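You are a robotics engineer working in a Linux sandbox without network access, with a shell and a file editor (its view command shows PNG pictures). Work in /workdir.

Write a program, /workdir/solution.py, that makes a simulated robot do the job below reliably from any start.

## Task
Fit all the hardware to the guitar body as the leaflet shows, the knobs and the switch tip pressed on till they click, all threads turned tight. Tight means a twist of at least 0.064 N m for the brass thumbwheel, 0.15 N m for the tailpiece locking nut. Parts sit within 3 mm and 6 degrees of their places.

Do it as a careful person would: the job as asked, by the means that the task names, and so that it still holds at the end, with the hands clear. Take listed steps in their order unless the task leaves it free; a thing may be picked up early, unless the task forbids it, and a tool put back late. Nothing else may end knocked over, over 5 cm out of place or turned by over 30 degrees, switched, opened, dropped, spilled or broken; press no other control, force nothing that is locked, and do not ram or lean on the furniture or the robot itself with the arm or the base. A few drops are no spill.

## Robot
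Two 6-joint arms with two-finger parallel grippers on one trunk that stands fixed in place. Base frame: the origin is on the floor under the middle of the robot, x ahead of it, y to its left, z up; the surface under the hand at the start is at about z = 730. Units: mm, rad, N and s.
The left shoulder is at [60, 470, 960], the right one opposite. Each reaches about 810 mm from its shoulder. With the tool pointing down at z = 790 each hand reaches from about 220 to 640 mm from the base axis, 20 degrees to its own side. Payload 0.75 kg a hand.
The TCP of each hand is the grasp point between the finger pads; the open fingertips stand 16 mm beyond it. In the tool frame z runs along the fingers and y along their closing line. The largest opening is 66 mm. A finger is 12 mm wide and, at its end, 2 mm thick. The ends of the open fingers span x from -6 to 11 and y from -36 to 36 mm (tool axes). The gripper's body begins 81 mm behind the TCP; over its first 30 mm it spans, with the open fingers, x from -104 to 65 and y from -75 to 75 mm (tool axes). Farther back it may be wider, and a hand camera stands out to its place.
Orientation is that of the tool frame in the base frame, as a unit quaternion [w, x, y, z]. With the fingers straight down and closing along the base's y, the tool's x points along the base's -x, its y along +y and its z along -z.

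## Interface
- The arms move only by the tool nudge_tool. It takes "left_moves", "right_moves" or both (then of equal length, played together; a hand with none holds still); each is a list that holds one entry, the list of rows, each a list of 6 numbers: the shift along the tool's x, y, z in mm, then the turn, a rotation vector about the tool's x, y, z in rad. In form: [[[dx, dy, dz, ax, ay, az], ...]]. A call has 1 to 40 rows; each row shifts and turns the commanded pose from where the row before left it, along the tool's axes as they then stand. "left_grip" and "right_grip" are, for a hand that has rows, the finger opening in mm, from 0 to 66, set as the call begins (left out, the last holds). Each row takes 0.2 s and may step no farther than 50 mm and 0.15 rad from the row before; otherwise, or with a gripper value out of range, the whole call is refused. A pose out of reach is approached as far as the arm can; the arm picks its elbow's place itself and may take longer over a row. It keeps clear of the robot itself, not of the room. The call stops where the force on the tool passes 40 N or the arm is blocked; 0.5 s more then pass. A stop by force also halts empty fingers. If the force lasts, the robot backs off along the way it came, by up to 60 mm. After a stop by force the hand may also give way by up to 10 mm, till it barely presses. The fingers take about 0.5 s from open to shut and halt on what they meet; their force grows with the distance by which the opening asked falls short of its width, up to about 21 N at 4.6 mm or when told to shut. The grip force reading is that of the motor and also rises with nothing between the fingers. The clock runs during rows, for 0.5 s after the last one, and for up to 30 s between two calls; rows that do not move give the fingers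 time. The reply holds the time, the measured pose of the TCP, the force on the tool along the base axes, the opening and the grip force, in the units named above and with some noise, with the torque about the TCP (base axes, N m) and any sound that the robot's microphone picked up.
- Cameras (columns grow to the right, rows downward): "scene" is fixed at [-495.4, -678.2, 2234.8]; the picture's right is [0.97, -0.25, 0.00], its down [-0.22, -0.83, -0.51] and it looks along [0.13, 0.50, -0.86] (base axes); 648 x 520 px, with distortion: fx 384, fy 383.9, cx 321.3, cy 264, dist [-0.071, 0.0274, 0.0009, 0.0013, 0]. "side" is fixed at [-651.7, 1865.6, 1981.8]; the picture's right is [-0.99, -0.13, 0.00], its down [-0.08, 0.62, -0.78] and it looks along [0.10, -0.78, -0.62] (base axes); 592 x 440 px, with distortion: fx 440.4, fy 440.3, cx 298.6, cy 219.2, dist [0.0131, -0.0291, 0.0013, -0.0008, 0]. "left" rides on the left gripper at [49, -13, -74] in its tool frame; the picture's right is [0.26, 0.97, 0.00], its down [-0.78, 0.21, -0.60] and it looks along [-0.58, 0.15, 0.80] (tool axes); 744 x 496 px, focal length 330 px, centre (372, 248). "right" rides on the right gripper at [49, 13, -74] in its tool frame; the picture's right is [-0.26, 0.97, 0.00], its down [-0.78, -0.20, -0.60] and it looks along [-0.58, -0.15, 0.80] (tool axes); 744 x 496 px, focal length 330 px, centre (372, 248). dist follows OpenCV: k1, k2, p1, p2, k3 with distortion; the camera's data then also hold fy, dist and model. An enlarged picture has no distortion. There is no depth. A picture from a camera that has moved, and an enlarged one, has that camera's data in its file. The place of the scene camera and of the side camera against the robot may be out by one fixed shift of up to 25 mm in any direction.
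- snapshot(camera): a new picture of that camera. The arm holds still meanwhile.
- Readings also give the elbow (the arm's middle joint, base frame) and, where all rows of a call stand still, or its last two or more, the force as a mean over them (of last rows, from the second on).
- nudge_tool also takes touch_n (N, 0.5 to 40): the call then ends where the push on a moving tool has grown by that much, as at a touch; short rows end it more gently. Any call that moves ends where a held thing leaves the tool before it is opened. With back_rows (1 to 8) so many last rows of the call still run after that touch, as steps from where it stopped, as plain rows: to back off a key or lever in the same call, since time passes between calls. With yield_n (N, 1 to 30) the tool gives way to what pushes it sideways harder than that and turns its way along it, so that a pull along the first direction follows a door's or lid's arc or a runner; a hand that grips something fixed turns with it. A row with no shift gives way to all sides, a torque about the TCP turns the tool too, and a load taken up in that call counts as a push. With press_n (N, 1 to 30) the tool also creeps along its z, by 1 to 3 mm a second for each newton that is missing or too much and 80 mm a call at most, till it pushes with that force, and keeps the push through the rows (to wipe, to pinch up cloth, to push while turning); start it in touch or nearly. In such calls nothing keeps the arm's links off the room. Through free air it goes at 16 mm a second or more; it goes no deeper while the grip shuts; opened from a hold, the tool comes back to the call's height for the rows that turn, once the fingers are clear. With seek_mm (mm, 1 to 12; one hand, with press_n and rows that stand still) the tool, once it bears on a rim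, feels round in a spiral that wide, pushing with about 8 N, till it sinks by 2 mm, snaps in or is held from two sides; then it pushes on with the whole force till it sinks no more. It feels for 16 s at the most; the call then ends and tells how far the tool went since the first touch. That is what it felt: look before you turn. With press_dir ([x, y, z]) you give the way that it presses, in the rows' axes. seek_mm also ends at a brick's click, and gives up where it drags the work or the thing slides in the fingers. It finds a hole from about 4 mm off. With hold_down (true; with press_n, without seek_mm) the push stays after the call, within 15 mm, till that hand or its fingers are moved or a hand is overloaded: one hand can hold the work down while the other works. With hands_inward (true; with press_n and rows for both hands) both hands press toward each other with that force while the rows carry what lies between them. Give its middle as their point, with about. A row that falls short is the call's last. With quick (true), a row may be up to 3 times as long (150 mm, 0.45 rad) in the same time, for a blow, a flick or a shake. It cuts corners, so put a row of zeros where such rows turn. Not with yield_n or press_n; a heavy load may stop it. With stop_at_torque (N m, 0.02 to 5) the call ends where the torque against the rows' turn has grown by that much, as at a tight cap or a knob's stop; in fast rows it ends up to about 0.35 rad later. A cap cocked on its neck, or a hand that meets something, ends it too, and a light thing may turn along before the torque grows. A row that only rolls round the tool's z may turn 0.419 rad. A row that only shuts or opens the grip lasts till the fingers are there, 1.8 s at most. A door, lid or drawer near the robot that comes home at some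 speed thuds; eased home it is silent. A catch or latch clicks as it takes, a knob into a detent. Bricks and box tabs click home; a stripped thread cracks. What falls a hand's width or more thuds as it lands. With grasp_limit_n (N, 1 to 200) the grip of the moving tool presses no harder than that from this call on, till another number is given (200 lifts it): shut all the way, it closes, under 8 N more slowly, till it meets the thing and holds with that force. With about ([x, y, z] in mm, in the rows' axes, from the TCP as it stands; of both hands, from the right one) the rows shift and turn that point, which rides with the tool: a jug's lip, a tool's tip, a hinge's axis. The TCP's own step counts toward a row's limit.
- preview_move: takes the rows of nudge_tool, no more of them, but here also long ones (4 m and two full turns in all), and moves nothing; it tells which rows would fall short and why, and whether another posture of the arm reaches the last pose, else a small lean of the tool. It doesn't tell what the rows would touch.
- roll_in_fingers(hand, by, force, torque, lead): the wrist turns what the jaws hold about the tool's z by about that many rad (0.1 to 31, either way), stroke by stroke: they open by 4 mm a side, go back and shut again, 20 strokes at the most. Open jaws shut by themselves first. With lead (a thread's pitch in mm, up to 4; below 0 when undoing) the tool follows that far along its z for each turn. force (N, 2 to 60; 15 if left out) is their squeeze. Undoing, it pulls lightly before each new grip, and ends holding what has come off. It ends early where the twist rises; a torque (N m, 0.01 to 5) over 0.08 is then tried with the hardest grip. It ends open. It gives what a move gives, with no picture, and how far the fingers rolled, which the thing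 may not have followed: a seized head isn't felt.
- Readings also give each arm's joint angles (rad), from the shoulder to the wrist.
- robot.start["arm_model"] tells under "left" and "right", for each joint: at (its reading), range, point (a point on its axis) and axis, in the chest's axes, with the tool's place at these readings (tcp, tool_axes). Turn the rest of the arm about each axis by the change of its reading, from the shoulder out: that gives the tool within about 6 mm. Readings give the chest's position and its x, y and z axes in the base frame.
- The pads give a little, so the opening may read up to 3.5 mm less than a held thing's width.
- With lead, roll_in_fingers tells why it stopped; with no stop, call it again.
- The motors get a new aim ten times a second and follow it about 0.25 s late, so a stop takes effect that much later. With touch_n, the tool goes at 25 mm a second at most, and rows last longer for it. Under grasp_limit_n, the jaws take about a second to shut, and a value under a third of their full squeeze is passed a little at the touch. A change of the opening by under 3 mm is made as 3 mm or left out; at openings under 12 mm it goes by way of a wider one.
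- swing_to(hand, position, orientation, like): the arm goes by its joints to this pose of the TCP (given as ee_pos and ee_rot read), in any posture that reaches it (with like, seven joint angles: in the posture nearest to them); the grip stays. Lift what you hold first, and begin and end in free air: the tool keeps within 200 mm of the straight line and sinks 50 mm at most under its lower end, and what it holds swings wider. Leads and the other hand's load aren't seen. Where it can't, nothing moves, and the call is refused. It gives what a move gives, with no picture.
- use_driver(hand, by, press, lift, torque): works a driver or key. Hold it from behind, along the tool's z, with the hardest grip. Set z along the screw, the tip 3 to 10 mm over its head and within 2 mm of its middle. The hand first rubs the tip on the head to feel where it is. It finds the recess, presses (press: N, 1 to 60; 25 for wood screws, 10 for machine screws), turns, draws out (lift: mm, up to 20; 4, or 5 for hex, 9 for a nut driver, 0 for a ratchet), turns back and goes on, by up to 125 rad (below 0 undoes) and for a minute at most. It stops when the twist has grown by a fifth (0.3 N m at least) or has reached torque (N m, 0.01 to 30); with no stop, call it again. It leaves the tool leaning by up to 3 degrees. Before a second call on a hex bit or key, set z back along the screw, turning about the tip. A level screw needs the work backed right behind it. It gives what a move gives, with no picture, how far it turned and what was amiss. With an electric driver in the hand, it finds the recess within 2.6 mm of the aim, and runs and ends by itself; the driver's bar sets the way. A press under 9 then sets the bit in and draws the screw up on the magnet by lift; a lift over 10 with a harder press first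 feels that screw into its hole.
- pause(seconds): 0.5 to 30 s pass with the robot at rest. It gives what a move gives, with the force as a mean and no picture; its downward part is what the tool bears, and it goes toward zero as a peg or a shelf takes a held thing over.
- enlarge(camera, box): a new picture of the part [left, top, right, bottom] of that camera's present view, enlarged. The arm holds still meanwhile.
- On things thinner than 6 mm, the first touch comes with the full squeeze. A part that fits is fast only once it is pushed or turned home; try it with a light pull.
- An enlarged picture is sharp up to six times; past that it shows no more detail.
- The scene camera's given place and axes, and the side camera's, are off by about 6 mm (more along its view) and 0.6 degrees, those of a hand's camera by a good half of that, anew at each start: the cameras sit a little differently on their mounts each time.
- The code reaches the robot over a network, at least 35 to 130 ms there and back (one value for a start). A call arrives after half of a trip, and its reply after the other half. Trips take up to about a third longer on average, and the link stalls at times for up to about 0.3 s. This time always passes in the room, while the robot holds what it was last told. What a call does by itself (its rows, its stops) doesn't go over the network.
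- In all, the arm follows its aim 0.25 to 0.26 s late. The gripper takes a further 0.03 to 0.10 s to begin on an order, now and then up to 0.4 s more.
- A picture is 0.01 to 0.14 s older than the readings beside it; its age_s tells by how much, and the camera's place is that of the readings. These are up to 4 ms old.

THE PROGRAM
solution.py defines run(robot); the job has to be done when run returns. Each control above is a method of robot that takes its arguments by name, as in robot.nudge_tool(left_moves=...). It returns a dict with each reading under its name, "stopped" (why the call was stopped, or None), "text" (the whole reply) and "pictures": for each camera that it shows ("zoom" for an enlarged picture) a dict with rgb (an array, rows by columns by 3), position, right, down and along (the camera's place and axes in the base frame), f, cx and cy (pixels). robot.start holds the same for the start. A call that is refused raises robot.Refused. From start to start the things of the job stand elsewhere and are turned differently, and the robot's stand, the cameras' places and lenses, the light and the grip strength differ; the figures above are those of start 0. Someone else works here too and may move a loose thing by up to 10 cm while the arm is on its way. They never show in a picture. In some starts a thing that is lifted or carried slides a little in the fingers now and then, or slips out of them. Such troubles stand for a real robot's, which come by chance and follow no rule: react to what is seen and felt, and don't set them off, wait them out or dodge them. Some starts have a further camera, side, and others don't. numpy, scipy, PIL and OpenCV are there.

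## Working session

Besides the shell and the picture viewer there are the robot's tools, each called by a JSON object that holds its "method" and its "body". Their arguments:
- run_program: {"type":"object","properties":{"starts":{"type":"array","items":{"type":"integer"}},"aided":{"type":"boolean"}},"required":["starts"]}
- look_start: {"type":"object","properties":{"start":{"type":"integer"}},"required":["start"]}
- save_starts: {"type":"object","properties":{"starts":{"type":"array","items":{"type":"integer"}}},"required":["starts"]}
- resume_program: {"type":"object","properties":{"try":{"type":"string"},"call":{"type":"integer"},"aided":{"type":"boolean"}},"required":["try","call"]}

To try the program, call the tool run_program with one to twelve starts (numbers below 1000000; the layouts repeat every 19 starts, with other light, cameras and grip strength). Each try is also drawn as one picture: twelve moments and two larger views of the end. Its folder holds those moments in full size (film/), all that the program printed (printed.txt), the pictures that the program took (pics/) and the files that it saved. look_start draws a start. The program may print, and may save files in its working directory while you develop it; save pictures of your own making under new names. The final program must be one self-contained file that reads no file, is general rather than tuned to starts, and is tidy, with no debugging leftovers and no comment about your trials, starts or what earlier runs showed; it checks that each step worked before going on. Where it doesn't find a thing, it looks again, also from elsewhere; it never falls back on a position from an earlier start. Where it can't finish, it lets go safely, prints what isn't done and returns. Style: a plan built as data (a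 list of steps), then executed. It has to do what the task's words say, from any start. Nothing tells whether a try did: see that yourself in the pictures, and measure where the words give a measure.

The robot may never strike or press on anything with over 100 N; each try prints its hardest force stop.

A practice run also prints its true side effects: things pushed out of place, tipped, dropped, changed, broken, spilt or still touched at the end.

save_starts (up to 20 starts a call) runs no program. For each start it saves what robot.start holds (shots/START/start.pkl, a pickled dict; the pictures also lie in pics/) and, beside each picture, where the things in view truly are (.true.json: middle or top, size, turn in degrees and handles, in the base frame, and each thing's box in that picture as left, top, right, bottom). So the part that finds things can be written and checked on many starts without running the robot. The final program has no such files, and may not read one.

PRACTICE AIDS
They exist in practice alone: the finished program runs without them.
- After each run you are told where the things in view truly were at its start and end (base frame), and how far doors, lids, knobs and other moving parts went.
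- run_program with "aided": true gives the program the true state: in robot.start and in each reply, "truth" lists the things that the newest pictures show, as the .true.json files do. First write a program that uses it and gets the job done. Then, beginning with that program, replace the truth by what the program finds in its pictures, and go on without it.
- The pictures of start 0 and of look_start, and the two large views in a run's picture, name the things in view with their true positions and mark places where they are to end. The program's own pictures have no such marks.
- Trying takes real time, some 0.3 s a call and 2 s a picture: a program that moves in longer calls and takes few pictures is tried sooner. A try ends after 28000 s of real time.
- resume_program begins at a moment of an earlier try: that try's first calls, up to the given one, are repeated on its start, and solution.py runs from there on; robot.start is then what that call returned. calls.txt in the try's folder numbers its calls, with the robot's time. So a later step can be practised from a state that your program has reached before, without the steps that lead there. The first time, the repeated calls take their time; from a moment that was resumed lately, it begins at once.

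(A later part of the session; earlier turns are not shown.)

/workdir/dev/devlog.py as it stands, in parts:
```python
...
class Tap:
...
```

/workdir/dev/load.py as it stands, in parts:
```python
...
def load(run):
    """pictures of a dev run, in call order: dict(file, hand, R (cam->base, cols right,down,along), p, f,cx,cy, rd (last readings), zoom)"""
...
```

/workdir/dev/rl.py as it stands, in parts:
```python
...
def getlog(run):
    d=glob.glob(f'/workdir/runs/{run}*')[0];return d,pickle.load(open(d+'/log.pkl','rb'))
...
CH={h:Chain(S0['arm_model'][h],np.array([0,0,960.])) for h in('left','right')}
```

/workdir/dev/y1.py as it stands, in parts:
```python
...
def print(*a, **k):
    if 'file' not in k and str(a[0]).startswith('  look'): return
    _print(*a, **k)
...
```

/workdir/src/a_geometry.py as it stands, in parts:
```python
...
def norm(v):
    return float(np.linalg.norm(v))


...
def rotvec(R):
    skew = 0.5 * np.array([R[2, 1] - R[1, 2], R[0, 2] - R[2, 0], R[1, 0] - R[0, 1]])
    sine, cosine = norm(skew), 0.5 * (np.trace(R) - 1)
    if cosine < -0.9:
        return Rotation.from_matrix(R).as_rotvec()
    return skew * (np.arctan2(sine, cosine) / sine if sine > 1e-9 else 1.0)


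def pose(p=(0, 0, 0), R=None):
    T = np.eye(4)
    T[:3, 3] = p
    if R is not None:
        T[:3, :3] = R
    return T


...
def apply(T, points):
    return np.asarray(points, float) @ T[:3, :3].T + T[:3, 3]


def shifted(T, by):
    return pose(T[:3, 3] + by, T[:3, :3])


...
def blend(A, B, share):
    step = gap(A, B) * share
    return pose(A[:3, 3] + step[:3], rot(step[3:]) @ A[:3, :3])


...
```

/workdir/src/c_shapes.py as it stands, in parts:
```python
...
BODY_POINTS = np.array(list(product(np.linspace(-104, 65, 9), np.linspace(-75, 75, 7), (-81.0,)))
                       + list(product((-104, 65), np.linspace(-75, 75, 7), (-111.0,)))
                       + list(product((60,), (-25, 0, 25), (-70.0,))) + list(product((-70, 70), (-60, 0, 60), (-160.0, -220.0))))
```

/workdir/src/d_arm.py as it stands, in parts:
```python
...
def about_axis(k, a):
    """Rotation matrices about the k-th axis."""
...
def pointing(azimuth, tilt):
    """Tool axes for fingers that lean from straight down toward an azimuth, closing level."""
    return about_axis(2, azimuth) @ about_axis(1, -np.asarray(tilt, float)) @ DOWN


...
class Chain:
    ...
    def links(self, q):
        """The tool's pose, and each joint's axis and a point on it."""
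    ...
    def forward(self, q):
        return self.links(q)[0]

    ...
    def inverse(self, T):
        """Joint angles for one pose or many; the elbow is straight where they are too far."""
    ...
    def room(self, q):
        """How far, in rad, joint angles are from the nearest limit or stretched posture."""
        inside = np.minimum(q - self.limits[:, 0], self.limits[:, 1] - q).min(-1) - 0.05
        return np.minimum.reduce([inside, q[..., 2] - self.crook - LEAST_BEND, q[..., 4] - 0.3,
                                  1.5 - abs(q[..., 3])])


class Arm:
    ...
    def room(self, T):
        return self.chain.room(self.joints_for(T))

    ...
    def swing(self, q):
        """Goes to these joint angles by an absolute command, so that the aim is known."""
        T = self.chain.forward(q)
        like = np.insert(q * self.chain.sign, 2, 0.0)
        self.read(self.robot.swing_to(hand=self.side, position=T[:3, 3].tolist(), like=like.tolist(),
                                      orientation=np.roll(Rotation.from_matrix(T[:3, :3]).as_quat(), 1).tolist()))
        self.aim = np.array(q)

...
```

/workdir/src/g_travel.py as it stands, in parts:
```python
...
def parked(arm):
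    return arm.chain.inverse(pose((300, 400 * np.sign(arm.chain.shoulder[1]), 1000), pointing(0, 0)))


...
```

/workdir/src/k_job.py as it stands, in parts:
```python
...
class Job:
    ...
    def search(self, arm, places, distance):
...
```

```bash
cd /workdir; cat dev/y1.py dev/devlog.py dev/build.sh dev/d.sh dev/calls.py dev/m.py dev/pl.py dev/rl.py
```

```text
VERBOSE = False
def r1(v, n=1): return np.round(np.asarray(v, float), n).tolist()
def tl(T): return int(round(np.degrees(np.arccos(np.clip(-T[2,2],-1,1)))*(1 if T[2,0]<0 else -1)))
ROB = []
def say(*a): print(f'[{ROB[0].n} {ROB[0].t:.0f}s]', *a, file=DETAIL, flush=True)
DETAIL = open('detail.txt', 'a')
def over(name, z, kind, T): overlay(f'{z.pic:03d}{name}', z, [(moved(kind.edges(apply(inverse(T), z.T[:3,3]), .25), T), (0,255,0), None)])
def wrapf(name, after=None, before=None, cls=None):
    f = getattr(cls, name) if cls else globals()[name]
    def g(*a, **k):
        b = before(*a, **k) if before else None
        r = f(*a, **k)
        if after: after(r, b, *a, **k)
        return r
    setattr(cls, name, g) if cls else globals().__setitem__(name, g)
def _ch(r, b, arm):
    z, f = r; d = gap(b, arm.held.T); say('  hold', r1(d[:3]), r1(np.degrees(d[3:])), 'sup %.2f' % f.support, 'w', arm.opening, 'p', z.pic); over('hold', z, arm.held.kind, f.T)
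wrapf('check_hold', _ch, lambda arm: arm.held.T.copy())
def _fp(r, b, views, kind, T, ground, reaches):
    if reaches[0] == 10: say('  seen', kind.name, r1(r.middle), r1(r.T[:3,2],2), 'merit %.2f' % r.merit, 'p', views[0].pic); over('seen', views[0], kind, r.T)
wrapf('fit_part', _fp)
def _id(r, b, views, middle, g):
    say('  identify', r1(middle), '->', r.colour, r.kind.name, r1(r.middle), r1(r.T[:3,2],2), '%.2f' % r.merit, [s and round(float(s),2) for s in hole_signs(views, r)])
    for v in views: over('id', v, r.kind, r.T)
wrapf('identify', _id)
wrapf('pick', None, lambda route, bench, part: say(' PICK', part.kind.name, r1(part.middle), route.arm.side, 'tilt', tl(route.tool), 'cost %.1f' % route.cost))
wrapf('set_down', None, lambda arm, bench, T: say(' STAGE', r1(T[:3,3]), r1(T[:3,2],2), 'tilt', tl(T @ inverse(arm.held.T))))
wrapf('insert', None, lambda arm, bench, T, e: say(' INSERT', 'tilt', tl(T @ inverse(arm.held.T))))
wrapf('reach', lambda r, b, arm, T, about=PAD, *a, **k: say('  reach', r1(apply(arm.tool, about) - apply(T, about)), 'n', ROB[0].n - b), lambda *a, **k: ROB[0].n)
wrapf('bring', lambda r, b, arm, T, *a, **k: say('   bring', r1(T[:3,3]), 'miss', r1(held_at(arm)[:3,3] - T[:3,3]), 'z %.1f' % held_at(arm)[2,3], 'F', r1(arm.force,0), 'CLICK' * arm.clicks))
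wrapf('press', lambda r, b, arm, force, about, *a: say('   press', force, r1(apply(arm.tool, about)), 'F', r1(arm.force,0), 'CLICK' * arm.clicks), cls=Arm)
def _me(r, b, job, step, part):
    z, f, off = job.dev; say('  measure', r1(off[:3]), r1(np.degrees(off[3:])), 'sup %.2f' % f.support, r, 'p', z.pic); over('meas', z, part.kind, f.T)
wrapf('measure', _me, cls=Job)
wrapf('tamp', lambda r, b, job, part, point, force: say('  tamp', r1(point), force, '-> %.1f' % r), cls=Job)
wrapf('search', lambda r, b, job, *a: say(' SEARCH', [(p.kind.name[-5:], r1(p.middle,0), round(float(p.merit),2)) for p in job.bench.parts if p not in b], 'missing', [k.name for k,_ in job.missing()]), lambda job, *a: list(job.bench.parts), cls=Job)
wrapf('stroke', lambda r, b, *a: say(' STROKE', r[0].side, 'tilt', tl(r[1][0]), 'deg', 7.5 * (len(r[1]) - 1)))
def _fit(job, step): say('STEP', step); keep_state(job)
def keep_state(job): _P(open(f'state{ROB[0].n}.pkl', 'wb')).dump(job)
wrapf('fit', None, _fit, cls=Job)
class Done(Exception): pass
TROUBLES = []
def _rec(job):
    e = __import__('sys').exc_info()[1]; say('RECOVER', e); TROUBLES.append(e)
    if len(TROUBLES) > MAXT or sum('to be found' in str(t) for t in TROUBLES) > 0: raise Done('guard')
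wrapf('recover', None, _rec, cls=Job)
MAXT = 4
def _guard(arm, *a, **k):
    if time.time() - T0 > CAP or os.path.exists('/workdir/STOP'): raise Done('time')
T0, CAP = time.time(), 2400
wrapf('send', None, _guard, cls=Arm)
def devstroke(job, arm, stopped, k, by, z, step):
    say('   stroke', 'STOP' * bool(stopped), 'k', k, 'turns %.2f' % by, 'z %.1f' % z, 'pad', r1(apply(arm.tool, PAD) - (*step.place, 0)), 'M', r1(arm.torque, 2), 'F', r1(arm.force, 0), 'w', arm.opening, sounds(arm)[:2])
Job.devstroke = devstroke
def devprobe(job, arm, poses, at, z, wide):
    if not PROBE: return
    descend(arm, at(poses[0], z - 0.5)); arm.grip(0); out = [round(float(arm.torque @ arm.tool[:3, 2]), 2)]; g = arm.heard.split(arm.side + '_gripper_force:')[1].split()[0]
    for k in range(1, 8):
        arm.follow(arm.joints_for([at(blend(poses[0], poses[2], k / 10), z - 0.5)]), learn=0); out.append(round(float(arm.torque @ arm.tool[:3, 2]), 2))
    say('   probe', out, 'grip', g, sounds(arm)[:2]); arm.ease(grip=wide)
Job.devprobe = devprobe; PROBE = True
def _ga(r, b, job, step, z):
    v, f = job.dev; say('   gauge %.1f -> %.1f' % (z, r), r1(f.T[:3,3] - (*step.place, 0)), 'sup %.2f' % f.support, 'p', v.pic)
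    if f.support < 0.6: over('gauge', v, step.kind, f.T)
wrapf('gauge', _ga, cls=Job)
def _rd(r, b, arm, reply):
    h = reply['text'].partition('heard')[2].split('\n')[0]
    if h: say('   HEARD', h[:80])
wrapf('read', _rd, cls=Arm)
_look2 = look
def look(arm, bench, search=False):
    T = arm.tool; v = _look2(arm, bench, search); d = gap(T, arm.tool)
    say('  look', arm.side[0], 'p', v.pic, 'sup %.2f' % v.fit.support, 'n', v.fit.count, r1(d[:3]), 'sd', r1(np.sqrt(np.diag(v.fit.cov))[:3], 2), '' if v.located else 'NOT LOCATED'); return v
_print = print
def print(*a, **k):
    if 'file' not in k and str(a[0]).startswith('  look'): return
    _print(*a, **k)
SUBSETS = [range(17), (0,1,2), (9,10,11), (16,12,14), (3,4,5,6,7,8)]
def _fit2(job, step):
    if len(PLAN) - len(job.left_to_do) >= job.count: raise Done
wrapf('fit', None, _fit2, cls=Job)
def run(robot):
    ROB.append(Tap(robot)); s = int(os.getcwd().split('start')[1].split('_')[0]); t0 = time.time()
    sub = list(SUBSETS[(s // 19) % 5 if s < 1000 else 0])
    try:
        job = Job(ROB[0], [PLAN[k] for k in sub + [k for k in range(17) if k not in sub]]); job.count = len(sub); job.work()
        print('left:', [str(x) for x in job.left_to_do][:2])
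    except Done as e: print('ended', e)
    except Exception: traceback.print_exc(limit=-3, file=__import__('sys').stdout)
    print('rss', __import__('resource').getrusage(0).ru_maxrss // 1024, 'calls', ROB[0].n, 'pics', ROB[0].pic, 't', ROB[0].t, 'real %.0f' % (time.time() - t0), 'cpu %.0f' % time.process_time()); save_log()


# ---- DEV ONLY
import pickle, time, os, traceback
np.set_printoptions(precision=2, suppress=True, linewidth=200)
LOG = []
class Tap:
    def __init__(s, r):
        s.r = r; s.start = r.start; s.Refused = r.Refused; s.n = 0; s.pic = 0; s.t = 0
    def __getattr__(s, name):
        def f(**k):
            r = getattr(s.r, name)(**k); s.n += 1
            if name in ('snapshot', 'enlarge'): s.pic += 1
            if r.get('t'): s.t = r['t']
            LOG.append(('call', s.n, name, k, {a: b for a, b in r.items() if a != 'pictures'}))
            return r
        return f
def note(tag, **k): LOG.append((tag, k))
def save_log(): pickle.dump(LOG, open('log.pkl', 'wb'))
def overlay(name, view, sets, sc=1):
    im = view.rgb[:, :, ::-1].copy()
    if sc != 1: im = cv2.resize(im, None, fx=sc, fy=sc, interpolation=cv2.INTER_CUBIC)
    for E, col, mask in sets:
        uv = view.project(E[:, :3]); ok = view.sees(uv, mask) & (view.depth(E[:, :3]) > 20)
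        for p in uv[ok]: cv2.circle(im, tuple(int(x) for x in ((p + 0.5) * sc - 0.5) * 16), 14, col, -1, cv2.LINE_AA, 4)
    cv2.imwrite(name + '.jpg', im, [cv2.IMWRITE_JPEG_QUALITY, 90])
_follow = Arm.follow
def follow(s, path, grip=None, learn=0.2, **o):
    q0, lead = s.q.copy(), s.slack.copy(); r = _follow(s, path, grip, learn, **o)
    note('follow', side=s.side, q0=q0, path=np.array(path), q=s.q.copy(), aim=s.aim.copy(), sag=lead, learn=learn, call=s.robot.n, miss=gap(s.tool, s.tool_at(path[-1])))
    return r
Arm.follow = follow
_view = Arm.view
def view(s, box=None, f=None):
    v = _view(s, box, f); v.pic = s.robot.pic
    note('view', side=s.side, pic=v.pic, q=s.q.copy(), T=v.T.copy(), mount=s.mount, opening=s.opening, f=v.f, centre=v.centre, shape=v.rgb.shape, held=s.held and (s.held.kind.name, s.held.T.copy()), call=s.robot.n)
    return v
Arm.view = view
_look = look
def look(arm, bench, search=False):
    T = arm.tool; v = _look(arm, bench, search)
    note('look', side=arm.side, pic=v.pic, T=v.T.copy(), tool=arm.tool, q=arm.q.copy(), step=gap(T, arm.tool), support=v.fit.support, count=v.fit.count, located=v.located, cov=v.fit.cov, error=arm.error.copy())
    if VERBOSE or not v.located: print(f'  look {arm.side[0]} p{v.pic} c{arm.robot.n} sup {v.fit.support:.2f} n{v.fit.count}', gap(T, arm.tool)[:3], np.degrees(gap(T, arm.tool)[3:]), 'sd', np.sqrt(np.diag(v.fit.cov))[:3])
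    if not v.located or v.fit.support < 0.8: overlay(f'look{v.pic:03d}', v, [(v.E, (0, 255, 0), v.used)])
    return v
VERBOSE = True

def sounds(arm):
    return [l for l in arm.heard.split('\n') if not l.startswith(('left', 'right', 'chest', 't:'))]
import io
class _P(pickle.Pickler):
    def persistent_id(s, o):
        if isinstance(o, Tap): return ('robot',)
        if isinstance(o, type) and globals().get(o.__name__) is o and o.__module__ == __name__: return ('g', o.__name__)
        if isinstance(o, Kind): return ('g', [k for k, v in globals().items() if v is o][0])
def keep(name, robot, *things):
    _P(open(f'/workdir/dev/state_{name}.pkl', 'wb')).dump(things); print('KEPT', name, 'at call', robot.n)
def back(name, robot):
    class U(pickle.Unpickler):
        def persistent_load(s, i): return robot if i[0] == 'robot' else globals()[i[1]]
    return U(open(f'/workdir/dev/state_{name}.pkl', 'rb')).load()
#!/bin/bash
# build.sh [dev scripts]: concatenates src (+ dev logging + scripts) into solution.py
cd /workdir
if [ -n "$1" ]; then (cat src/*.py dev/devlog.py; cd dev; cat "$@") > solution.py; else cat src/*.py > solution.py; fi
python3 -m py_compile solution.py && wc -l solution.py
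#!/bin/bash
# d.sh run [from] [to]: the detail log without routine looks
grep -v "look [lr] p.*sup \(0.[789]\|1.\)" /workdir/runs/$1/detail.txt | sed 's/\.0\([],]\)/\1/g; s/, /,/g' | cut -c1-${4:-150} | sed -n "${2:-1},${3:-200}p"
from rl import *
import sys
d,L=getlog(sys.argv[1]);a,b=int(sys.argv[2]),int(sys.argv[3])
for e in L:
    if e[0]=='call' and a<=e[1]<=b:
        r=e[4]; s='left' if 'left_moves' in e[3] or e[3].get('hand')=='left' else 'right'
        if 'left_ee_pos' in r: print(e[1],e[2][:5],s[0],len(e[3].get(s+'_moves',[[]])[0]),'g',e[3].get(s+'_grip'),r[s+'_ee_pos'],'F',r[s+'_contact_force'],r[s+'_gripper_width'],np.round(r[s+'_joint angles'],2),(r.get('stopped') or '')[:40])
    if e[0]=='follow' and a<=e[1]['call']<=b and len(sys.argv)>4: print('     ->',e[1]['path'][-1],'miss',e[1]['miss'][:3])
import sys,cv2,numpy as np
# m.py out cols width files...
out,cols,w=sys.argv[1],int(sys.argv[2]),int(sys.argv[3]);ims=[]
for f in sys.argv[4:]:
    crop=None
    if ':' in f: f,c=f.split(':');crop=list(map(int,c.split(',')))
    im=cv2.imread(f)
    if im is None: continue
    if crop: im=im[crop[1]:crop[3],crop[0]:crop[2]]
    im=cv2.resize(im,(w,int(w*2/3)),interpolation=cv2.INTER_AREA if im.shape[1]>w else cv2.INTER_CUBIC)
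    cv2.putText(im,f.split('/')[-1][:14],(4,14),0,.5,(0,255,255),1);ims.append(im)
while len(ims)%cols: ims.append(ims[0]*0)
cv2.imwrite(out,np.vstack([np.hstack(ims[i:i+cols]) for i in range(0,len(ims),cols)]))
from det import *
import sys
exec([l for l in open('/workdir/dev/c4.py') if l.startswith('C=')][0])
class FR:
    start=S0
def arms_for(s):
    A=[]
    for side in('left','right'):
        a=Arm.__new__(Arm);a.side=side;a.chain=CH[side];a.error=np.zeros(21);a.error[6:9]=-C[s][0],-C[s][1],-739;a.q=a.chain.start;a.held=None
        d,L=getlog('021_start3') if not hasattr(arms_for,'L') else (0,arms_for.L);arms_for.L=L
        a.mount=[n[1]['mount'] for n in L if n[0]=='view' and n[1]['side']==side][0];A.append(a)
    return A
def parts_for(s,flip=0):
    g=Bench().heights();P=[]
    for t in TR[s]:
        k=kind_of(t);y=t['yaw']*DEG
        if not k.round: R=about_axis(2,y+np.pi/2)
        elif t['tilt']==90: R=about_axis(2,y+(np.pi/2 if k is NUT else 0)+flip*np.pi)@ON_SIDE
        else: R=np.eye(3)
        T=settled(k,t['c'],R,g)
        if t['tilt']==180: T=T@pose((0,0,k.height),about_axis(0,np.pi))
        P.append(Part(k,T,t['name'][:5] if k is KNOB else ''))
    return P
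ST=[(WHEEL,xy,48.2,43.5,'') for xy in POSTS]+[(BRIDGE,(0,48),49.5,49.5,'')]+[(k,xy,z,z2,'') for k,z,z2 in((SHIM,39.5,26),(PICKUP,33.5,33.5),(SURROUND,42,42)) for xy in CAVITIES]+[(TAILPIECE,(0,102),45,45,'')]+[(NUT,xy,61,57,'') for xy in STUDS]+[(KNOB,xy,44.5,44.5,'white') for xy in VOLUME_POTS]+[(KNOB,xy,44.5,44.5,'black') for xy in TONE_POTS]+[(TIP,SWITCH,48,48,'')]
def tl(T): return int(round(np.degrees(np.arccos(-T[2,2]))*(1 if T[2,0]<0 else -1)))
if __name__=='__main__':
  for s in map(int,sys.argv[2:]):
    A=arms_for(s);b=Bench();b.parts=parts_for(s,int(sys.argv[1]));out=[];t0=time.time()
    for k,xy,z,z2,col in ST:
        c=[p for p in b.parts if p.kind is k and not p.fitted and p.colour==col]
        if not c: continue
        p=c[0];o=k.name.split()[-1][:3]
        try:
            for n in range(5):
                r=Route(A,b,p,pose((*xy,z)));a=r.arm
                if n==0:o+='[%.1f]'%r.cost
                p.T=inverse(r.tool)@p.T;p.T=squared(k,p.T,EY) ;a.held=p;S,home=r.next_stop()
                o+=f" {a.side[0]}{tl(r.tool)}>{tl(S@inverse(p.T))}"+('' if home else f"@{S[0,3]:.0f},{S[1,3]:.0f}{'L' if S[2,2]<.5 else ''}");p.T=S;a.held=None
                if home:break
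            p.T=pose((*xy,z2))
            if k in(WHEEL,NUT):
                a,P=stroke(A,Space(b,p),p,(0,) if k is WHEEL else (2,4.8));o+=f" ~{a.side[0]}{tl(P[0])}:{len(P)*5}"
        except Trouble as e: o+=' FAIL '+str(e)[:20]
        p.T=pose((*xy,z2));p.fitted=True;out.append(o)
    print(s,'%.0fs'%(time.time()-t0),' | '.join(out))
from lib import *
def getlog(run):
    d=glob.glob(f'/workdir/runs/{run}*')[0];return d,pickle.load(open(d+'/log.pkl','rb'))
def getview(d,n,scale=1.0):
    f=[p for p in sorted(glob.glob(f"{d}/pics/*.png"),key=lambda p:int(os.path.basename(p).split('_')[0])) if not os.path.basename(p).startswith('000_')][n['pic']-1]
    im=cv2.imread(f)[:,:,::-1]
    if 'shape' in n: im=cv2.resize(im,n['shape'][1::-1],interpolation=cv2.INTER_AREA)
    v=View(dict(rgb=im,f=n['f'],cx=n['centre'][0]+.5,cy=n['centre'][1]+.5),n['mount'],scale)
    v.hidden=v.mask(finger_solids(n['opening']),v.f/130);v.T=n['T'];return v
S0=pickle.load(open('/workdir/runs/008_start11/log.pkl','rb'))[0][2]
CH={h:Chain(S0['arm_model'][h],np.array([0,0,960.])) for h in('left','right')}
```

View /workdir/start0/pics/000_side.png

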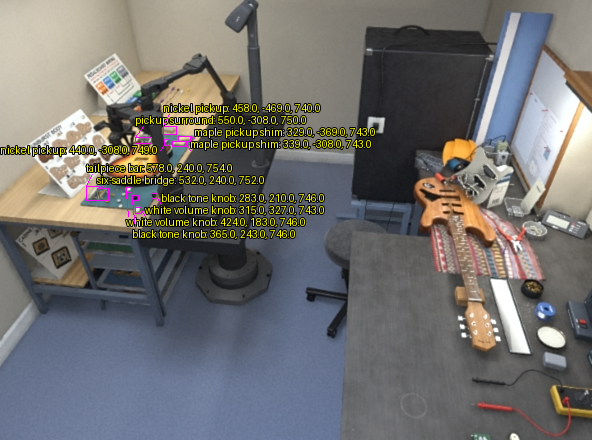

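```bash
cd /workdir; ls runs | tail -12; cd dev; export PYTHONPATH=$PYTHONPATH:.; python3 - <<'E'
from rl import *
import glob
for run in sorted(glob.glob('/workdir/runs/02[56]*')):
    try: d,L=getlog(run.split('/')[-1])
    except Exception as e: continue
    for e in L:
        if e[0]=='call' and 'out of reach' in e[4].get('text',''):
            s='left' if 'left_moves' in e[3] else 'right'
            t=[l for l in e[4]['text'].split('\n') if 'out of reach' in l][0]
            print(run[-12:],e[1],s,e[4][s+'_ee_pos'],np.round(e[4][s+'_joint angles'],2),t[:260])
E
```

```text
024_start56
025_start117
025_start140
025_start159
025_start174
026_start117
026_start119
026_start140
026_start143
026_start155
026_start158
026_start159
026_start158 55 right [261.9, 142.6, 782.2] [ 1.32  1.09  0.    0.75 -0.26  1.   -2.26] right hand out of reach, approached as far as the arm can: row 7 (row 7: the arm would meet the robot's body; short by 4.0 mm and 0.0 rad)
026_start158 62 left [249.1, 145.3, 829.2] [ 1.45  0.49  0.    1.99 -0.95  1.14  2.4 ] left hand out of reach, approached as far as the arm can: row 2 (row 2: the arm would meet the robot's body; short by 11.0 mm and 0.0 rad)
026_start158 85 left [485.4, 33.3, 950.6] [ 0.87  1.04  0.    0.24 -0.23  1.69 -2.74] left hand out of reach, approached as far as the arm can: row 2 (row 2: the arm is stretched; short by 25.0 mm and 0.017 rad)
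026_start158 86 left [486.8, 33.0, 952.4] [ 0.87  1.05  0.    0.23 -0.23  1.69 -2.74] left hand out of reach, approached as far as the arm can: row 1 (row 1: the arm is stretched; short by 7.0 mm and 0.052 rad)
026_start158 96 left [615.0, 379.0, 870.7] [0.08 1.18 0.   0.25 0.25 1.89 1.81] left hand out of reach, approached as far as the arm can: row 9 (row 9: the arm is stretched; short by 4.0 mm and 0.052 rad)
026_start158 97 left [627.3, 404.3, 878.5] [0.   1.15 0.   0.3  0.35 1.83 1.8 ] left hand out of reach, approached as far as the arm can: row 2 (row 2: joint 2 at its end (1 is at the shoulder); short by 46.0 mm and 0.14 rad)
026_start158 101 left [254.6, 141.1, 823.1] [ 1.35  0.68  0.    1.64 -0.64  1.47  2.52] left hand out of reach, approached as far as the arm can: row 2 (row 2: the arm would meet the robot's body; short by 10.0 mm and 0.0 rad)
026_start158 134 left [249.1, 148.2, 827.7] [ 1.43  0.52  0.    1.93 -0.87  1.21  2.43] left hand out of reach, approached as far as the arm can: row 12 (row 12: the arm would meet the robot's body; short by 4.0 mm and 0.0 rad)
```

```bash
cd /workdir; cat > dev/x8.py <<'E'
def run(robot):
    r = Tap(robot); rng = np.random.default_rng(int(os.getcwd().split('start')[1].split('_')[0])); out = []
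    arms = [Arm(r, s) for s in ('left', 'right')]
    for a in arms: a.swing(parked(a))
    for a in arms:
        sg = np.sign(a.chain.shoulder[1]); n = 0
        while n < 130:
            T1 = pose((rng.uniform(170, 270), sg * rng.uniform(-250, 450), rng.uniform(735, 980)), pointing(rng.uniform(-1.8, 1.8), rng.uniform(0, 1.0)) @ about_axis(2, rng.uniform(-np.pi, np.pi)))
            T0 = shifted(T1, (150, 0, 0))
            qs = a.chain.inverse(np.array([blend(T0, T1, s) for s in np.linspace(0, 1, 6)]))
            if a.chain.room(qs).min() < 0.05 or abs(np.diff(qs, axis=0)).max() > 0.8: continue
            way = [a.chain.forward(a.aim + (qs[0] - a.aim) * k / 4) for k in range(5)] + [blend(T0, T1, s) for s in np.linspace(0, 1, 16)[1:]]
            rows = [np.r_[(inverse(A) @ B)[:3, 3], rotvec((inverse(A) @ B)[:3, :3])].tolist() for A, B in zip(way, way[1:])]
            try: t = r.preview_move(**{a.side + '_moves': [rows]})['text']
            except r.Refused as e: t = 'REF ' + str(e)
            out.append((a.side, np.array(way), t)); n += 1
    pickle.dump(out, open('prev.pkl', 'wb'))
    print(out[0][2][:400]); print(out[1][2][:400])
E
dev/build.sh x8.py
```

```text
2032 solution.py
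```

{"method": "run_program", "body": {"starts": [6]}}

```text
start 6: the program ran to its end; ended at 35 s after 262 calls; force stops 0; side effects: none; picture: runs/027_start6/film.png
truly, at the start (base frame, mm): maple pickup shim middle [358.0, -273.0, 743.0], turned 16.0 degrees; nickel pickup middle [453.0, -260.0, 749.0], turned -63.0 degrees; pickup surround middle [550.0, -258.0, 750.0], turned -90.0 degrees; maple pickup shim middle [351.0, -361.0, 743.0], turned -126.0 degrees; nickel pickup middle [451.0, -388.0, 745.0], turned 88.0 degrees; pickup surround middle [550.0, -334.0, 750.0], turned -90.0 degrees; six-saddle bridge middle [532.0, 290.0, 752.0], turned 0.0 degrees; tailpiece bar middle [578.0, 290.0, 754.0], turned 0.0 degrees; brass thumbwheel middle [482.0, 340.0, 749.0], turned 90.0 degrees; tailpiece locking nut middle [443.0, 332.0, 745.0], turned -150.0 degrees; brass thumbwheel middle [482.0, 288.0, 749.0], turned 90.0 degrees; tailpiece locking nut middle [430.0, 276.0, 745.0], turned 90.0 degrees; white volume knob middle [302.0, 340.0, 746.0], turned 71.0 degrees; white volume knob middle [269.0, 215.0, 742.0], turned -98.0 degrees; black tone knob middle [480.0, 388.0, 737.0], turned 93.0 degrees; black tone knob middle [373.0, 388.0, 737.0], turned 63.0 degrees
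truly, at the end (base frame, mm): maple pickup shim middle [358.0, -273.0, 743.0], turned 16.0 degrees; nickel pickup middle [453.0, -260.0, 749.0], turned -63.0 degrees; pickup surround middle [550.0, -258.0, 750.0], turned -90.0 degrees; maple pickup shim middle [351.0, -361.0, 743.0], turned -126.0 degrees; nickel pickup middle [451.0, -388.0, 745.0], turned 88.0 degrees; pickup surround middle [550.0, -334.0, 750.0], turned -90.0 degrees; six-saddle bridge middle [532.0, 290.0, 752.0], turned 0.0 degrees; tailpiece bar middle [578.0, 290.0, 754.0], turned 0.0 degrees; brass thumbwheel middle [482.0, 340.0, 749.0], turned 90.0 degrees; tailpiece locking nut middle [443.0, 332.0, 745.0], turned -150.0 degrees; brass thumbwheel middle [482.0, 288.0, 749.0], turned 90.0 degrees; tailpiece locking nut middle [430.0, 276.0, 745.0], turned 90.0 degrees; white volume knob middle [302.0, 340.0, 746.0], turned 71.0 degrees; white volume knob middle [269.0, 215.0, 742.0], turned -98.0 degrees; black tone knob middle [480.0, 388.0, 737.0], turned 93.0 degrees; black tone knob middle [373.0, 388.0, 737.0], turned 63.0 degrees
every row is in reach
left hand would fall short: row 19 (row 19: the arm would meet the robot's body; short by 12.0 mm and 0.0 rad; no clear posture reaches the last pose from here; it does with the tool turned by [-0.209, 0.157, 0.017] rad about the base axes)
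```

```bash
cd /workdir/dev; export PYTHONPATH=$PYTHONPATH:.; cat > body.py <<'E'
from rl import *
import re
P=pickle.load(open('/workdir/runs/027_start6/prev.pkl','rb'))
B=[];F=[]
for side,way,t in P:
    m=re.search(r'row (\d+): ([^;]*); short by ([\d.]+)',t)
    if not m: F.append((side,way[-1]));continue
    k=int(m[1])
    if 'body' not in m[2] or k<5: print('other',k,m[2]);continue
    T=blend(way[k],way[k-1],min(float(m[3])/10,1));B.append((side,T))
print(len(B),len(F))
if __name__=='__main__':
  for side,T in sorted(B,key=lambda b:b[1][1,3]*(1 if b[0]=='left' else -1)):
    q=CH[side].inverse(T);_,ax,pts=CH[side].links(q)
    bp=apply(T,BODY_POINTS[:63]);i=bp[:,0].argmin()
    print(side[0],T[:3,3].round(),'wrist',pts[3].round(),'bp',bp[i].round(),BODY_POINTS[i].round(),'elb',pts[2].round())
E
python3 body.py | cut -c1-140 | awk 'NR<4 || NR%2==0' | head -70
```

```text
other 4 the arm would meet the robot's body
88 171
l [ 305. -130.  763.] wrist [172. -55. 893.] bp [ 178. -117.  751.] [ 65. -75. -81.] elb [ 120.  188. 1061.]
r [231.  42. 804.] wrist [187.  -7. 992.] bp [118.  46. 865.] [ 65.  75. -81.] elb [ 121. -247. 1160.]
l [281. -24. 769.] wrist [144. -30. 914.] bp [177. -97. 779.] [ 65. -75. -81.] elb [ 105.  202. 1100.]
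r [235.  16. 762.] wrist [236.  -6. 961.] bp [139. -14. 841.] [ 65. -75. -81.] elb [ 149. -235. 1134.]
r [301.  10. 815.] wrist [154.  -2. 948.] bp [168. -56. 783.] [-104.  -75.  -81.] elb [ 108. -228. 1141.]
l [292.  11. 753.] wrist [174.  34. 912.] bp [165.  22. 758.] [ 65. -75. -81.] elb [ 123.  228. 1136.]
l [287.  21. 785.] wrist [193.  79. 951.] bp [141. -14. 812.] [-104.  -75.  -81.] elb [ 129.  266. 1177.]
l [306.  28. 752.] wrist [236.  68. 935.] bp [158.  21. 785.] [-104.  -75.  -81.] elb [ 154.  254. 1155.]
r [235. -30. 794.] wrist [199.   3. 987.] bp [ 97.   6. 845.] [-104.  -75.  -81.] elb [ 128. -239. 1149.]
r [233. -31. 815.] wrist [223.  46. 998.] bp [146. -51. 906.] [ 65.  75. -81.] elb [ 140. -218. 1114.]
l [241.  42. 818.] wrist [ 194.    6. 1009.] bp [102.  65. 873.] [-104.   75.  -81.] elb [ 123.  252. 1165.]
r [246. -59. 779.] wrist [233. -81. 977.] bp [ 150. -107.  849.] [ 65.  75. -81.] elb [ 145. -280. 1184.]
r [264. -72. 777.] wrist [198. -48. 964.] bp [144. -52. 819.] [ 65.  75. -81.] elb [ 130. -257. 1168.]
l [282.  84. 786.] wrist [151.  27. 926.] bp [178.  10. 775.] [ 65. -75. -81.] elb [ 109.  230. 1143.]
l [207.  99. 853.] wrist [ 148.  138. 1039.] bp [ 62.  87. 896.] [-104.  -75.  -81.] elb [  91.  353. 1241.]
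r [ 233. -114.  798.] wrist [154. -97. 980.] bp [ 94. -58. 821.] [-104.  -75.  -81.] elb [ 105. -291. 1204.]
r [ 282. -118.  787.] wrist [214.  26. 907.] bp [ 165. -102.  835.] [ 65.  75. -81.] elb [ 142. -204. 1086.]
l [256. 128. 761.] wrist [249. 101. 959.] bp [165. 210. 851.] [-104.   75.  -81.] elb [ 157.  281. 1180.]
l [255. 142. 750.] wrist [257.  31. 916.] bp [157.  29. 773.] [-104.  -75.  -81.] elb [ 167.  232. 1120.]
r [ 333. -149.  754.] wrist [239. -90. 920.] bp [190. -99. 753.] [-104.  -75.  -81.] elb [ 160. -258. 1156.]
l [318. 154. 798.] wrist [244.  25. 932.] bp [169. 136. 820.] [-104.  -75.  -81.] elb [ 157.  234. 1129.]
r [ 240. -168.  776.] wrist [ 239. -165.  976.] bp [154. -72. 855.] [-104.   75.  -81.] elb [ 147. -323. 1214.]
r [ 280. -174.  833.] wrist [235. -31. 965.] bp [ 138. -148.  879.] [-104.   75.  -81.] elb [ 148. -249. 1152.]
r [ 216. -177.  824.] wrist [ 223. -232. 1016.] bp [  91. -214.  903.] [-104.   75.  -81.] elb [ 116. -388. 1249.]
l [299. 204. 798.] wrist [168. 152. 939.] bp [188. 296. 842.] [-104.   75.  -81.] elb [ 121.  291. 1201.]
r [ 226. -238.  836.] wrist [ 185. -236. 1031.] bp [ 128. -291.  899.] [ 65.  75. -81.] elb [  92. -409. 1258.]
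r [ 209. -241.  864.] wrist [  79. -186. 1005.] bp [  93. -288.  889.] [ 65.  75. -81.] elb [  67. -364. 1247.]
r [ 325. -247.  747.] wrist [ 242. -176.  914.] bp [ 176. -219.  757.] [-104.  -75.  -81.] elb [ 171. -291. 1182.]
r [ 240. -254.  783.] wrist [ 240. -255.  982.] bp [ 148. -166.  864.] [-104.   75.  -81.] elb [ 140. -374. 1239.]
r [ 218. -258.  807.] wrist [ 212. -260. 1007.] bp [ 125. -220.  886.] [ 65.  75. -81.] elb [ 112. -399. 1253.]
r [ 244. -264.  784.] wrist [ 233. -241.  982.] bp [ 150. -213.  854.] [ 65. -75. -81.] elb [ 138. -367. 1237.]
r [ 232. -268.  855.] wrist [  97. -229.  997.] bp [ 113. -314.  869.] [ 65.  75. -81.] elb [  73. -384. 1253.]
l [236. 285. 791.] wrist [206. 246. 984.] bp [132. 238. 849.] [ 65. -75. -81.] elb [ 123.  373. 1243.]
l [244. 293. 819.] wrist [ 164.  272. 1001.] bp [121. 294. 854.] [ 65.  75. -81.] elb [  92.  410. 1258.]
l [272. 333. 749.] wrist [235. 206. 899.] bp [172. 329. 829.] [ 65. -75. -81.] elb [ 177.  293. 1180.]
l [284. 337. 767.] wrist [214. 298. 950.] bp [149. 273. 789.] [-104.  -75.  -81.] elb [ 151.  369. 1234.]
r [ 236. -354.  807.] wrist [ 156. -315.  986.] bp [ 128. -291.  836.] [ 65.  75. -81.] elb [  91. -419. 1260.]
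l [276. 379. 788.] wrist [207. 350. 973.] bp [168. 422. 842.] [ 65. -75. -81.] elb [ 125.  417. 1254.]
r [ 235. -386.  807.] wrist [ 212. -545.  926.] bp [ 146. -478.  803.] [ 65. -75. -81.] elb [ 196. -537. 1225.]
l [183. 396. 932.] wrist [  82.  405. 1105.] bp [ 64. 357. 959.] [ 65.  75. -81.] elb [ -13.  682. 1168.]
l [295. 399. 843.] wrist [203. 281. 975.] bp [145. 383. 846.] [-104.  -75.  -81.] elb [ 125.  384. 1246.]
r [ 178. -405.  909.] wrist [ 166. -394. 1108.] bp [  46. -413.  983.] [-104.   75.  -81.] elb [ -57. -554. 1230.]
l [264. 426. 736.] wrist [206. 271. 849.] bp [150. 403. 790.] [ 65.  75. -81.] elb [ 203.  276. 1149.]
l [201. 445. 872.] wrist [ 145.  347. 1037.] bp [113. 353. 886.] [ 65. -75. -81.] elb [  32.  510. 1262.]
r [ 292. -447.  849.] wrist [ 197. -404. 1018.] bp [ 141. -457.  861.] [-104.   75.  -81.] elb [  43. -478. 1265.]
```

```bash
cd /workdir/dev; export PYTHONPATH=$PYTHONPATH:.; cat > body2.py <<'E'
from body import *
from scipy.optimize import least_squares
TB=np.array([T for s,T in B]);TF=np.array([T for s,T in F])
sB=np.array([1 if s=='left' else -1 for s,T in B]);sF=np.array([1 if s=='left' else -1 for s,T in F])
def dist(p,T,sg,n):
    X,Z=p[:2];S=p[2:].reshape(n,4);d=[]
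    for c in S:
        P=T[:,:3,3]+T[:,:3,0]*c[0]+T[:,:3,1]*c[1]*sg[:,None]+T[:,:3,2]*c[2]
        e=np.c_[P[:,0]-X,P[:,2]-Z];d.append(np.linalg.norm(np.maximum(e,0),axis=1)+np.minimum(e.max(1),0)-c[3])
    return np.min(d,0)
rng=np.random.default_rng(0)
for n in (1,2,3,4):
    best=None
    for it in range(25):
        p0=np.r_[150,860,np.c_[rng.normal(0,40,n),rng.normal(0,30,n),-rng.uniform(0,200,n),rng.uniform(20,70,n)].ravel()]
        r=least_squares(lambda p:np.r_[dist(p,TB,sB,n),np.minimum(dist(p,TF,sF,n),0),0.01*(p-p0)],p0,loss='soft_l1',f_scale=3)
        if best is None or r.cost<best.cost:best=r
    e=dist(best.x,TB,sB,n);print(n,best.x.round(),'res pct',np.percentile(e,[0,5,25,50,75,95,100]).round(),'free min',np.sort(dist(best.x,TF,sF,n))[:4].round())
E
python3 body2.py
```

```text
other 4 the arm would meet the robot's body
88 171
1 [-125.  646.  -13.   -1.  -80.  421.] res pct [-39. -19.  -5.   3.  11.  32.  54.] free min [-34. -33. -24. -21.]
2 [  44.  764.   -5.   -3.  -71.  213.  -93.   -3. -133.  167.] res pct [-35. -19.  -5.   2.   7.  25.  72.] free min [-26. -25. -20. -15.]
3 [  58.  785.    1.   34.  -68.  167.   -4.  -22.  -79.  179. -113.    2. -141.  126.] res pct [-34. -15.  -3.   1.   6.  23.  56.] free min [-32. -20. -14. -11.]
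4 [ 140.  821.   -3.   -1.  -17.   79.   -1.  -35.  -90.   82. -111.  -10. -119.   44.   -0.   29.  -88.   84.] res pct [-18.  -9.  -2.   0.   5.  29.  96.] free min [-21. -14.  -6.  -6.]
```

```bash
cd /workdir; python3 dev/m.py /tmp/a.png 2 700 runs/027_start6/pics/000_scene.png:100,150,550,450 start0/pics/000_side.png:60,20,390,240; ls runs/027_start6 runs/027_start6/film | head -30
```

```text
runs/027_start6:
calls.txt
film
film.png
pics
prev.pkl
printed.txt
solution.py

runs/027_start6/film:
00_0s.png
01_5s.png
02_5s.png
03_10s.png
04_15s.png
05_15s.png
06_20s.png
07_20s.png
08_25s.png
09_30s.png
10_30s.png
11_35s.png
```

View /tmp/a.png

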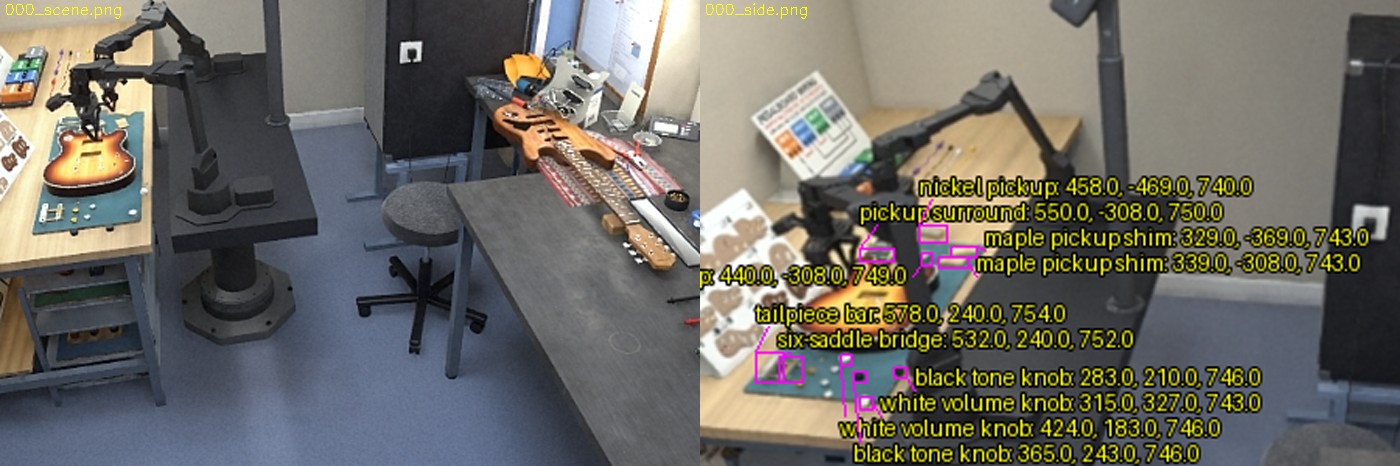

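```bash
cd /workdir/dev; export PYTHONPATH=$PYTHONPATH:.; cat > body2.py <<'E'
from body import *
from scipy.optimize import least_squares
TB=np.array([T for s,T in B]);TF=np.array([T for s,T in F])
def dist(p,T):
    X,Z,R,Zb=p[:4];d=[]
    for c in ([p[4],0,p[5],p[6]],[p[7],p[8],p[9],p[10]],[p[7],-p[8],p[9],p[10]],[p[11],0,p[12],p[13]],[0,0,-200,p[14]],[p[15],0,p[16],p[17]]):
        P=T[:,:3,3]+T[:,:3,:3]@np.array(c[:3])
        for e in (np.c_[P[:,0]-X,P[:,2]-Z],np.c_[np.hypot(P[:,0]-60,abs(P[:,1])-470)-R,P[:,2]-Zb]):
            d.append(np.linalg.norm(np.maximum(e,0),axis=1)+np.minimum(e.max(1),0)-c[3])
    return np.min(d,0)
rng=np.random.default_rng(0)
best=None;pm=np.array([160,833,60,950,0,-15,55,0,40,-90,55,-90,-115,40,50,50,-90,40.])
for it in range(40):
    p0=pm+rng.normal(0,12,len(pm))
    r=least_squares(lambda p:np.r_[dist(p,TB),np.minimum(dist(p,TF),0),0.05*(p-pm)],p0,loss='soft_l1',f_scale=3)
    if best is None or r.cost<best.cost:best=r
e=dist(best.x,TB);print(best.x.round(),'res pct',np.percentile(e,[0,5,25,50,75,95,100]).round(),'free min',np.sort(dist(best.x,TF))[:6].round())
for i in np.argsort(-e)[:5]:print(B[i][0],TB[i,:3,3].round(),TB[i,:3,2].round(2),TB[i,:3,0].round(2),e[i].round())
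E
python3 body2.py
```

```text
other 4 the arm would meet the robot's body
88 171
[ 147.  820.   72.  891.   -4.  -19.   73.   -2.   39.  -84.   72.  -97. -119.   50.   77.  103.  -81.    4.] res pct [-17.  -6.  -2.   0.   3.  11.  32.] free min [-16. -10.  -6.  -4.  -4.  -3.]
left [202. 420. 977.] [ 0.54 -0.62 -0.58] [-0.63 -0.75  0.21] 32.0
left [183. 396. 932.] [ 0.5  -0.04 -0.86] [-0.25 -0.96 -0.09] 12.0
left [230. -15. 821.] [ 0.07  0.15 -0.99] [-0.19  0.97  0.14] 12.0
right [ 292. -447.  849.] [ 0.48 -0.22 -0.85] [ 0.76 -0.38  0.53] 11.0
right [ 226. -238.  836.] [ 0.21 -0.01 -0.98] [-0.14 -0.99 -0.02] 11.0
```

```bash
cd /workdir; for r in 026_start155 026_start159; do echo == $r; grep -n "STEP\|INSERT" runs/$r/detail.txt | head -5 | cut -c1-80; done; dev/d.sh 026_start159 1 60 130 | grep -v look
```

```text
== 026_start155
1:[2 4s] STEP switch tip at (88, -134)
47:[91 211s]  INSERT tilt -38
69:[127 277s] STEP switch tip at (88, -134)
72:[130 278s] STEP white knob at (-92, 32)
79:[143 302s]  INSERT tilt -23
== 026_start159
1:[2 4s] STEP switch tip at (88, -134)
34:[64 173s]  INSERT tilt 55
80:[115 238s] STEP switch tip at (88, -134)
116:[187 395s]  INSERT tilt -45
149:[237 465s] STEP switch tip at (88, -134)
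[2 4s] STEP switch tip at (88,-134)
[26 50s]  SEARCH [('piece',[129,290,13],0.93),('knob',[-132,229,8],0.92),('knob',[-179,56,5],0.89),('knob',[-78,236,7],0.83),('kno
[45 120s]  SEARCH [('round',[101,-258,11],0.99),('ickup',[-9,-334,10],0.95),('round',[101,-334,11],0.92),('ickup',[12,-402,1],0.92
[53 149s]   identify [-122.4,328.1,5.7] ->  switch tip [-122.3,328.2,6.1] [0.76,0.65,-0.01] 0.69 [0.01,0.3]
[53 149s]  PICK switch tip [-122.3,328.2,6.1] left tilt -35 cost 5.6
[57 164s]   seen switch tip [-123,327.9,5.4] [-0.75,-0.66,-0.01] merit 0.73 p 27
[58 166s]   reach [-1.8,0.3,-0.9] n 1
[61 170s]   reach [0.1,-1.5,0.3] n 1
[64 173s]   hold [-0,-0,-0.4] [0,0.1,-0] sup 0.85 w 9.7 p 28
[64 173s]  INSERT tilt 55
[69 182s]   hold [0.4,-0.6,-0.7] [-0.1,-0.3,0.2] sup 0.85 w 9.7 p 30
[70 184s]    bring [88,-134,62] miss [0.5,1.1,-0.9] z 61.1 F [-12,10,3] 
[71 186s]    bring [88,-134,55.8] miss [0.2,-0.7,2.9] z 58.7 F [-5,3,4] 
[72 187s]    bring [88,-134,67] miss [0,0.7,-2.4] z 64.6 F [9,-7,-6] 
[73 189s]    bring [88,-134,62] miss [-0.1,-0.4,1.6] z 63.6 F [0,1,3] 
[74 191s]    bring [88,-134,55.8] miss [0.2,-0.4,2.8] z 58.6 F [-12,9,6] 
[75 192s]    bring [88,-134,67] miss [0.3,0.2,-0.4] z 66.6 F [12,-8,-6] 
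[77 192s]   hold [-0.2,0.4,0.4] [0.3,0.2,-0.4] sup 0.89 w 9.7 p 32
[78 194s]    bring [88,-134,62] miss [-0.8,0.7,-1.3] z 60.7 F [2,-1,3] 
[79 195s]    bring [88,-134,55.8] miss [0.3,-0.7,2.2] z 58.0 F [-12,8,6] 
[80 197s]    bring [88,-134,67] miss [0.2,0.1,-0.9] z 66.1 F [13,-9,-7] 
[81 198s]    bring [88,-134,62] miss [2,0.3,2.5] z 64.5 F [2,-0,3] 
[82 200s]    bring [88,-134,55.8] miss [0.4,-0.8,2.9] z 58.7 F [-8,7,7] 
[83 202s]    bring [88,-134,67] miss [-1.1,0.2,-2.6] z 64.4 F [5,-5,-6] 
[85 202s]   hold [-0.5,0,0.6] [0.1,-1.9,-0.2] sup 0.99 w 9.7 p 34
[86 203s]    bring [89.3,-134,62] miss [-1.4,1.6,-1.7] z 60.3 F [-13,8,4] 
[87 205s]    bring [89.3,-134,55.8] miss [-0.8,-0.8,2.3] z 58.1 F [-12,9,5] 
[88 206s]    bring [88,-134,67] miss [-1.9,1.3,-4.7] z 62.3 F [12,-9,-7] 
[89 207s]    bring [86.7,-134,62] miss [-0.6,1.1,-2.7] z 59.3 F [1,0,3] 
[90 209s]    bring [86.7,-134,55.8] miss [1.6,-0,2.4] z 58.2 F [1,0,5] 
[91 210s]    bring [88,-134,67] miss [0,-0.7,-1.7] z 65.3 F [3,-2,-6] 
[93 210s]   hold [-1.3,0.1,1.3] [0,-6.6,-0] sup 1.00 w 9.7 p 36
[94 212s]    bring [88.6,-132.9,62] miss [-1.8,-1.2,-1.1] z 60.9 F [-12,10,4] 
[95 214s]    bring [88.6,-132.9,55.8] miss [0,-1.4,2.7] z 58.5 F [-6,4,4] 
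[96 215s]    bring [88,-134,67] miss [-2,1.1,-3.2] z 63.8 F [15,-11,-6] 
[97 216s]    bring [87.4,-135.1,62] miss [-0.8,1,-0.8] z 61.2 F [-9,8,4] 
[98 218s]    bring [87.4,-135.1,55.8] miss [1.4,0.8,2.1] z 57.9 F [-13,10,4] 
[99 220s]    bring [88,-134,67] miss [-2,1.2,-0.7] z 66.3 F [-1,1,-5] 
[101 220s]   hold [-0.8,0.1,0.5] [-0.1,-4.8,0.1] sup 0.90 w 9.7 p 38
[102 221s]    bring [87.4,-132.9,62] miss [-1.2,0.7,-1.5] z 60.5 F [-14,11,2] 
[103 223s]    bring [87.4,-132.9,55.8] miss [0.4,-0.6,3.2] z 59.0 F [-13,11,4] 
[104 224s]    bring [88,-134,67] miss [-0.8,0.6,-0.2] z 66.8 F [1,-1,-5] 
[105 226s]    bring [88.6,-135.1,62] miss [-0.3,0.6,-2.3] z 59.7 F [-14,10,3] 
[106 227s]    bring [88.6,-135.1,55.8] miss [0.2,-0.3,1.4] z 57.2 F [-11,7,5] 
[107 228s]    bring [88,-134,55] miss [0.6,-1.3,2.7] z 57.7 F [18,-15,-4] 
[108 228s]   hold [-0.5,0.4,1.7] [0.1,2.4,-0.1] sup 0.88 w 9.7 p 39
[109 230s]    bring [88,-134,52.7] miss [1.3,-2.6,5.3] z 58.0 F [16,-14,-4] 
[110 232s]    press 10 [88.6,-133.2,54.3] F [-4,0,14] 
[111 233s]    press 15 [88.5,-129.6,51.6] F [-1,-3,18] 
[113 236s] RECOVER the left arm was stopped: stopped in row 4 (left hand): the force on the tool passed its limit at 40 N (the rea
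[115 238s] STEP switch tip at (88,-134)
[125 266s]   identify [93.5,-126.6,53.1] ->  thumbwheel [86.4,-132.6,56.9] [-0.74,-0.21,0.64] 0.11 [None,0.08]
[131 282s]   identify [86.4,-132.6,56.9] ->  thumbwheel [84.1,-137.5,52.6] [0.36,-0.32,0.88] 0.15 [None,0.17]
[138 295s]   identify [45.4,42.2,51.3] -> white knob [46,42.1,55.5] [0.86,0.5,-0.05] 0.14 [0.02,None]
[144 307s]   identify [46,42.1,55.5] ->  thumbwheel [40.8,50.9,63] [0.59,0.42,0.69] 0.12 [None,0.26]
[144 307s]  SEARCH [('h tip',[99,-161,47],0.63)] missing []
[151 323s]   identify [99.4,-161.3,47.4] ->  switch tip [99.3,-161.2,47.8] [0.99,0.15,-0.01] 0.71 [0.38,None]
[151 323s]  PICK switch tip [99.3,-161.2,47.8] right tilt -20 cost 6.9
[156 344s]   seen switch tip [99.3,-161.1,47.4] [0.99,0.15,-0.01] merit 0.59 p 62
[157 346s]   reach [-0.3,-1.1,-1.2] n 1
```

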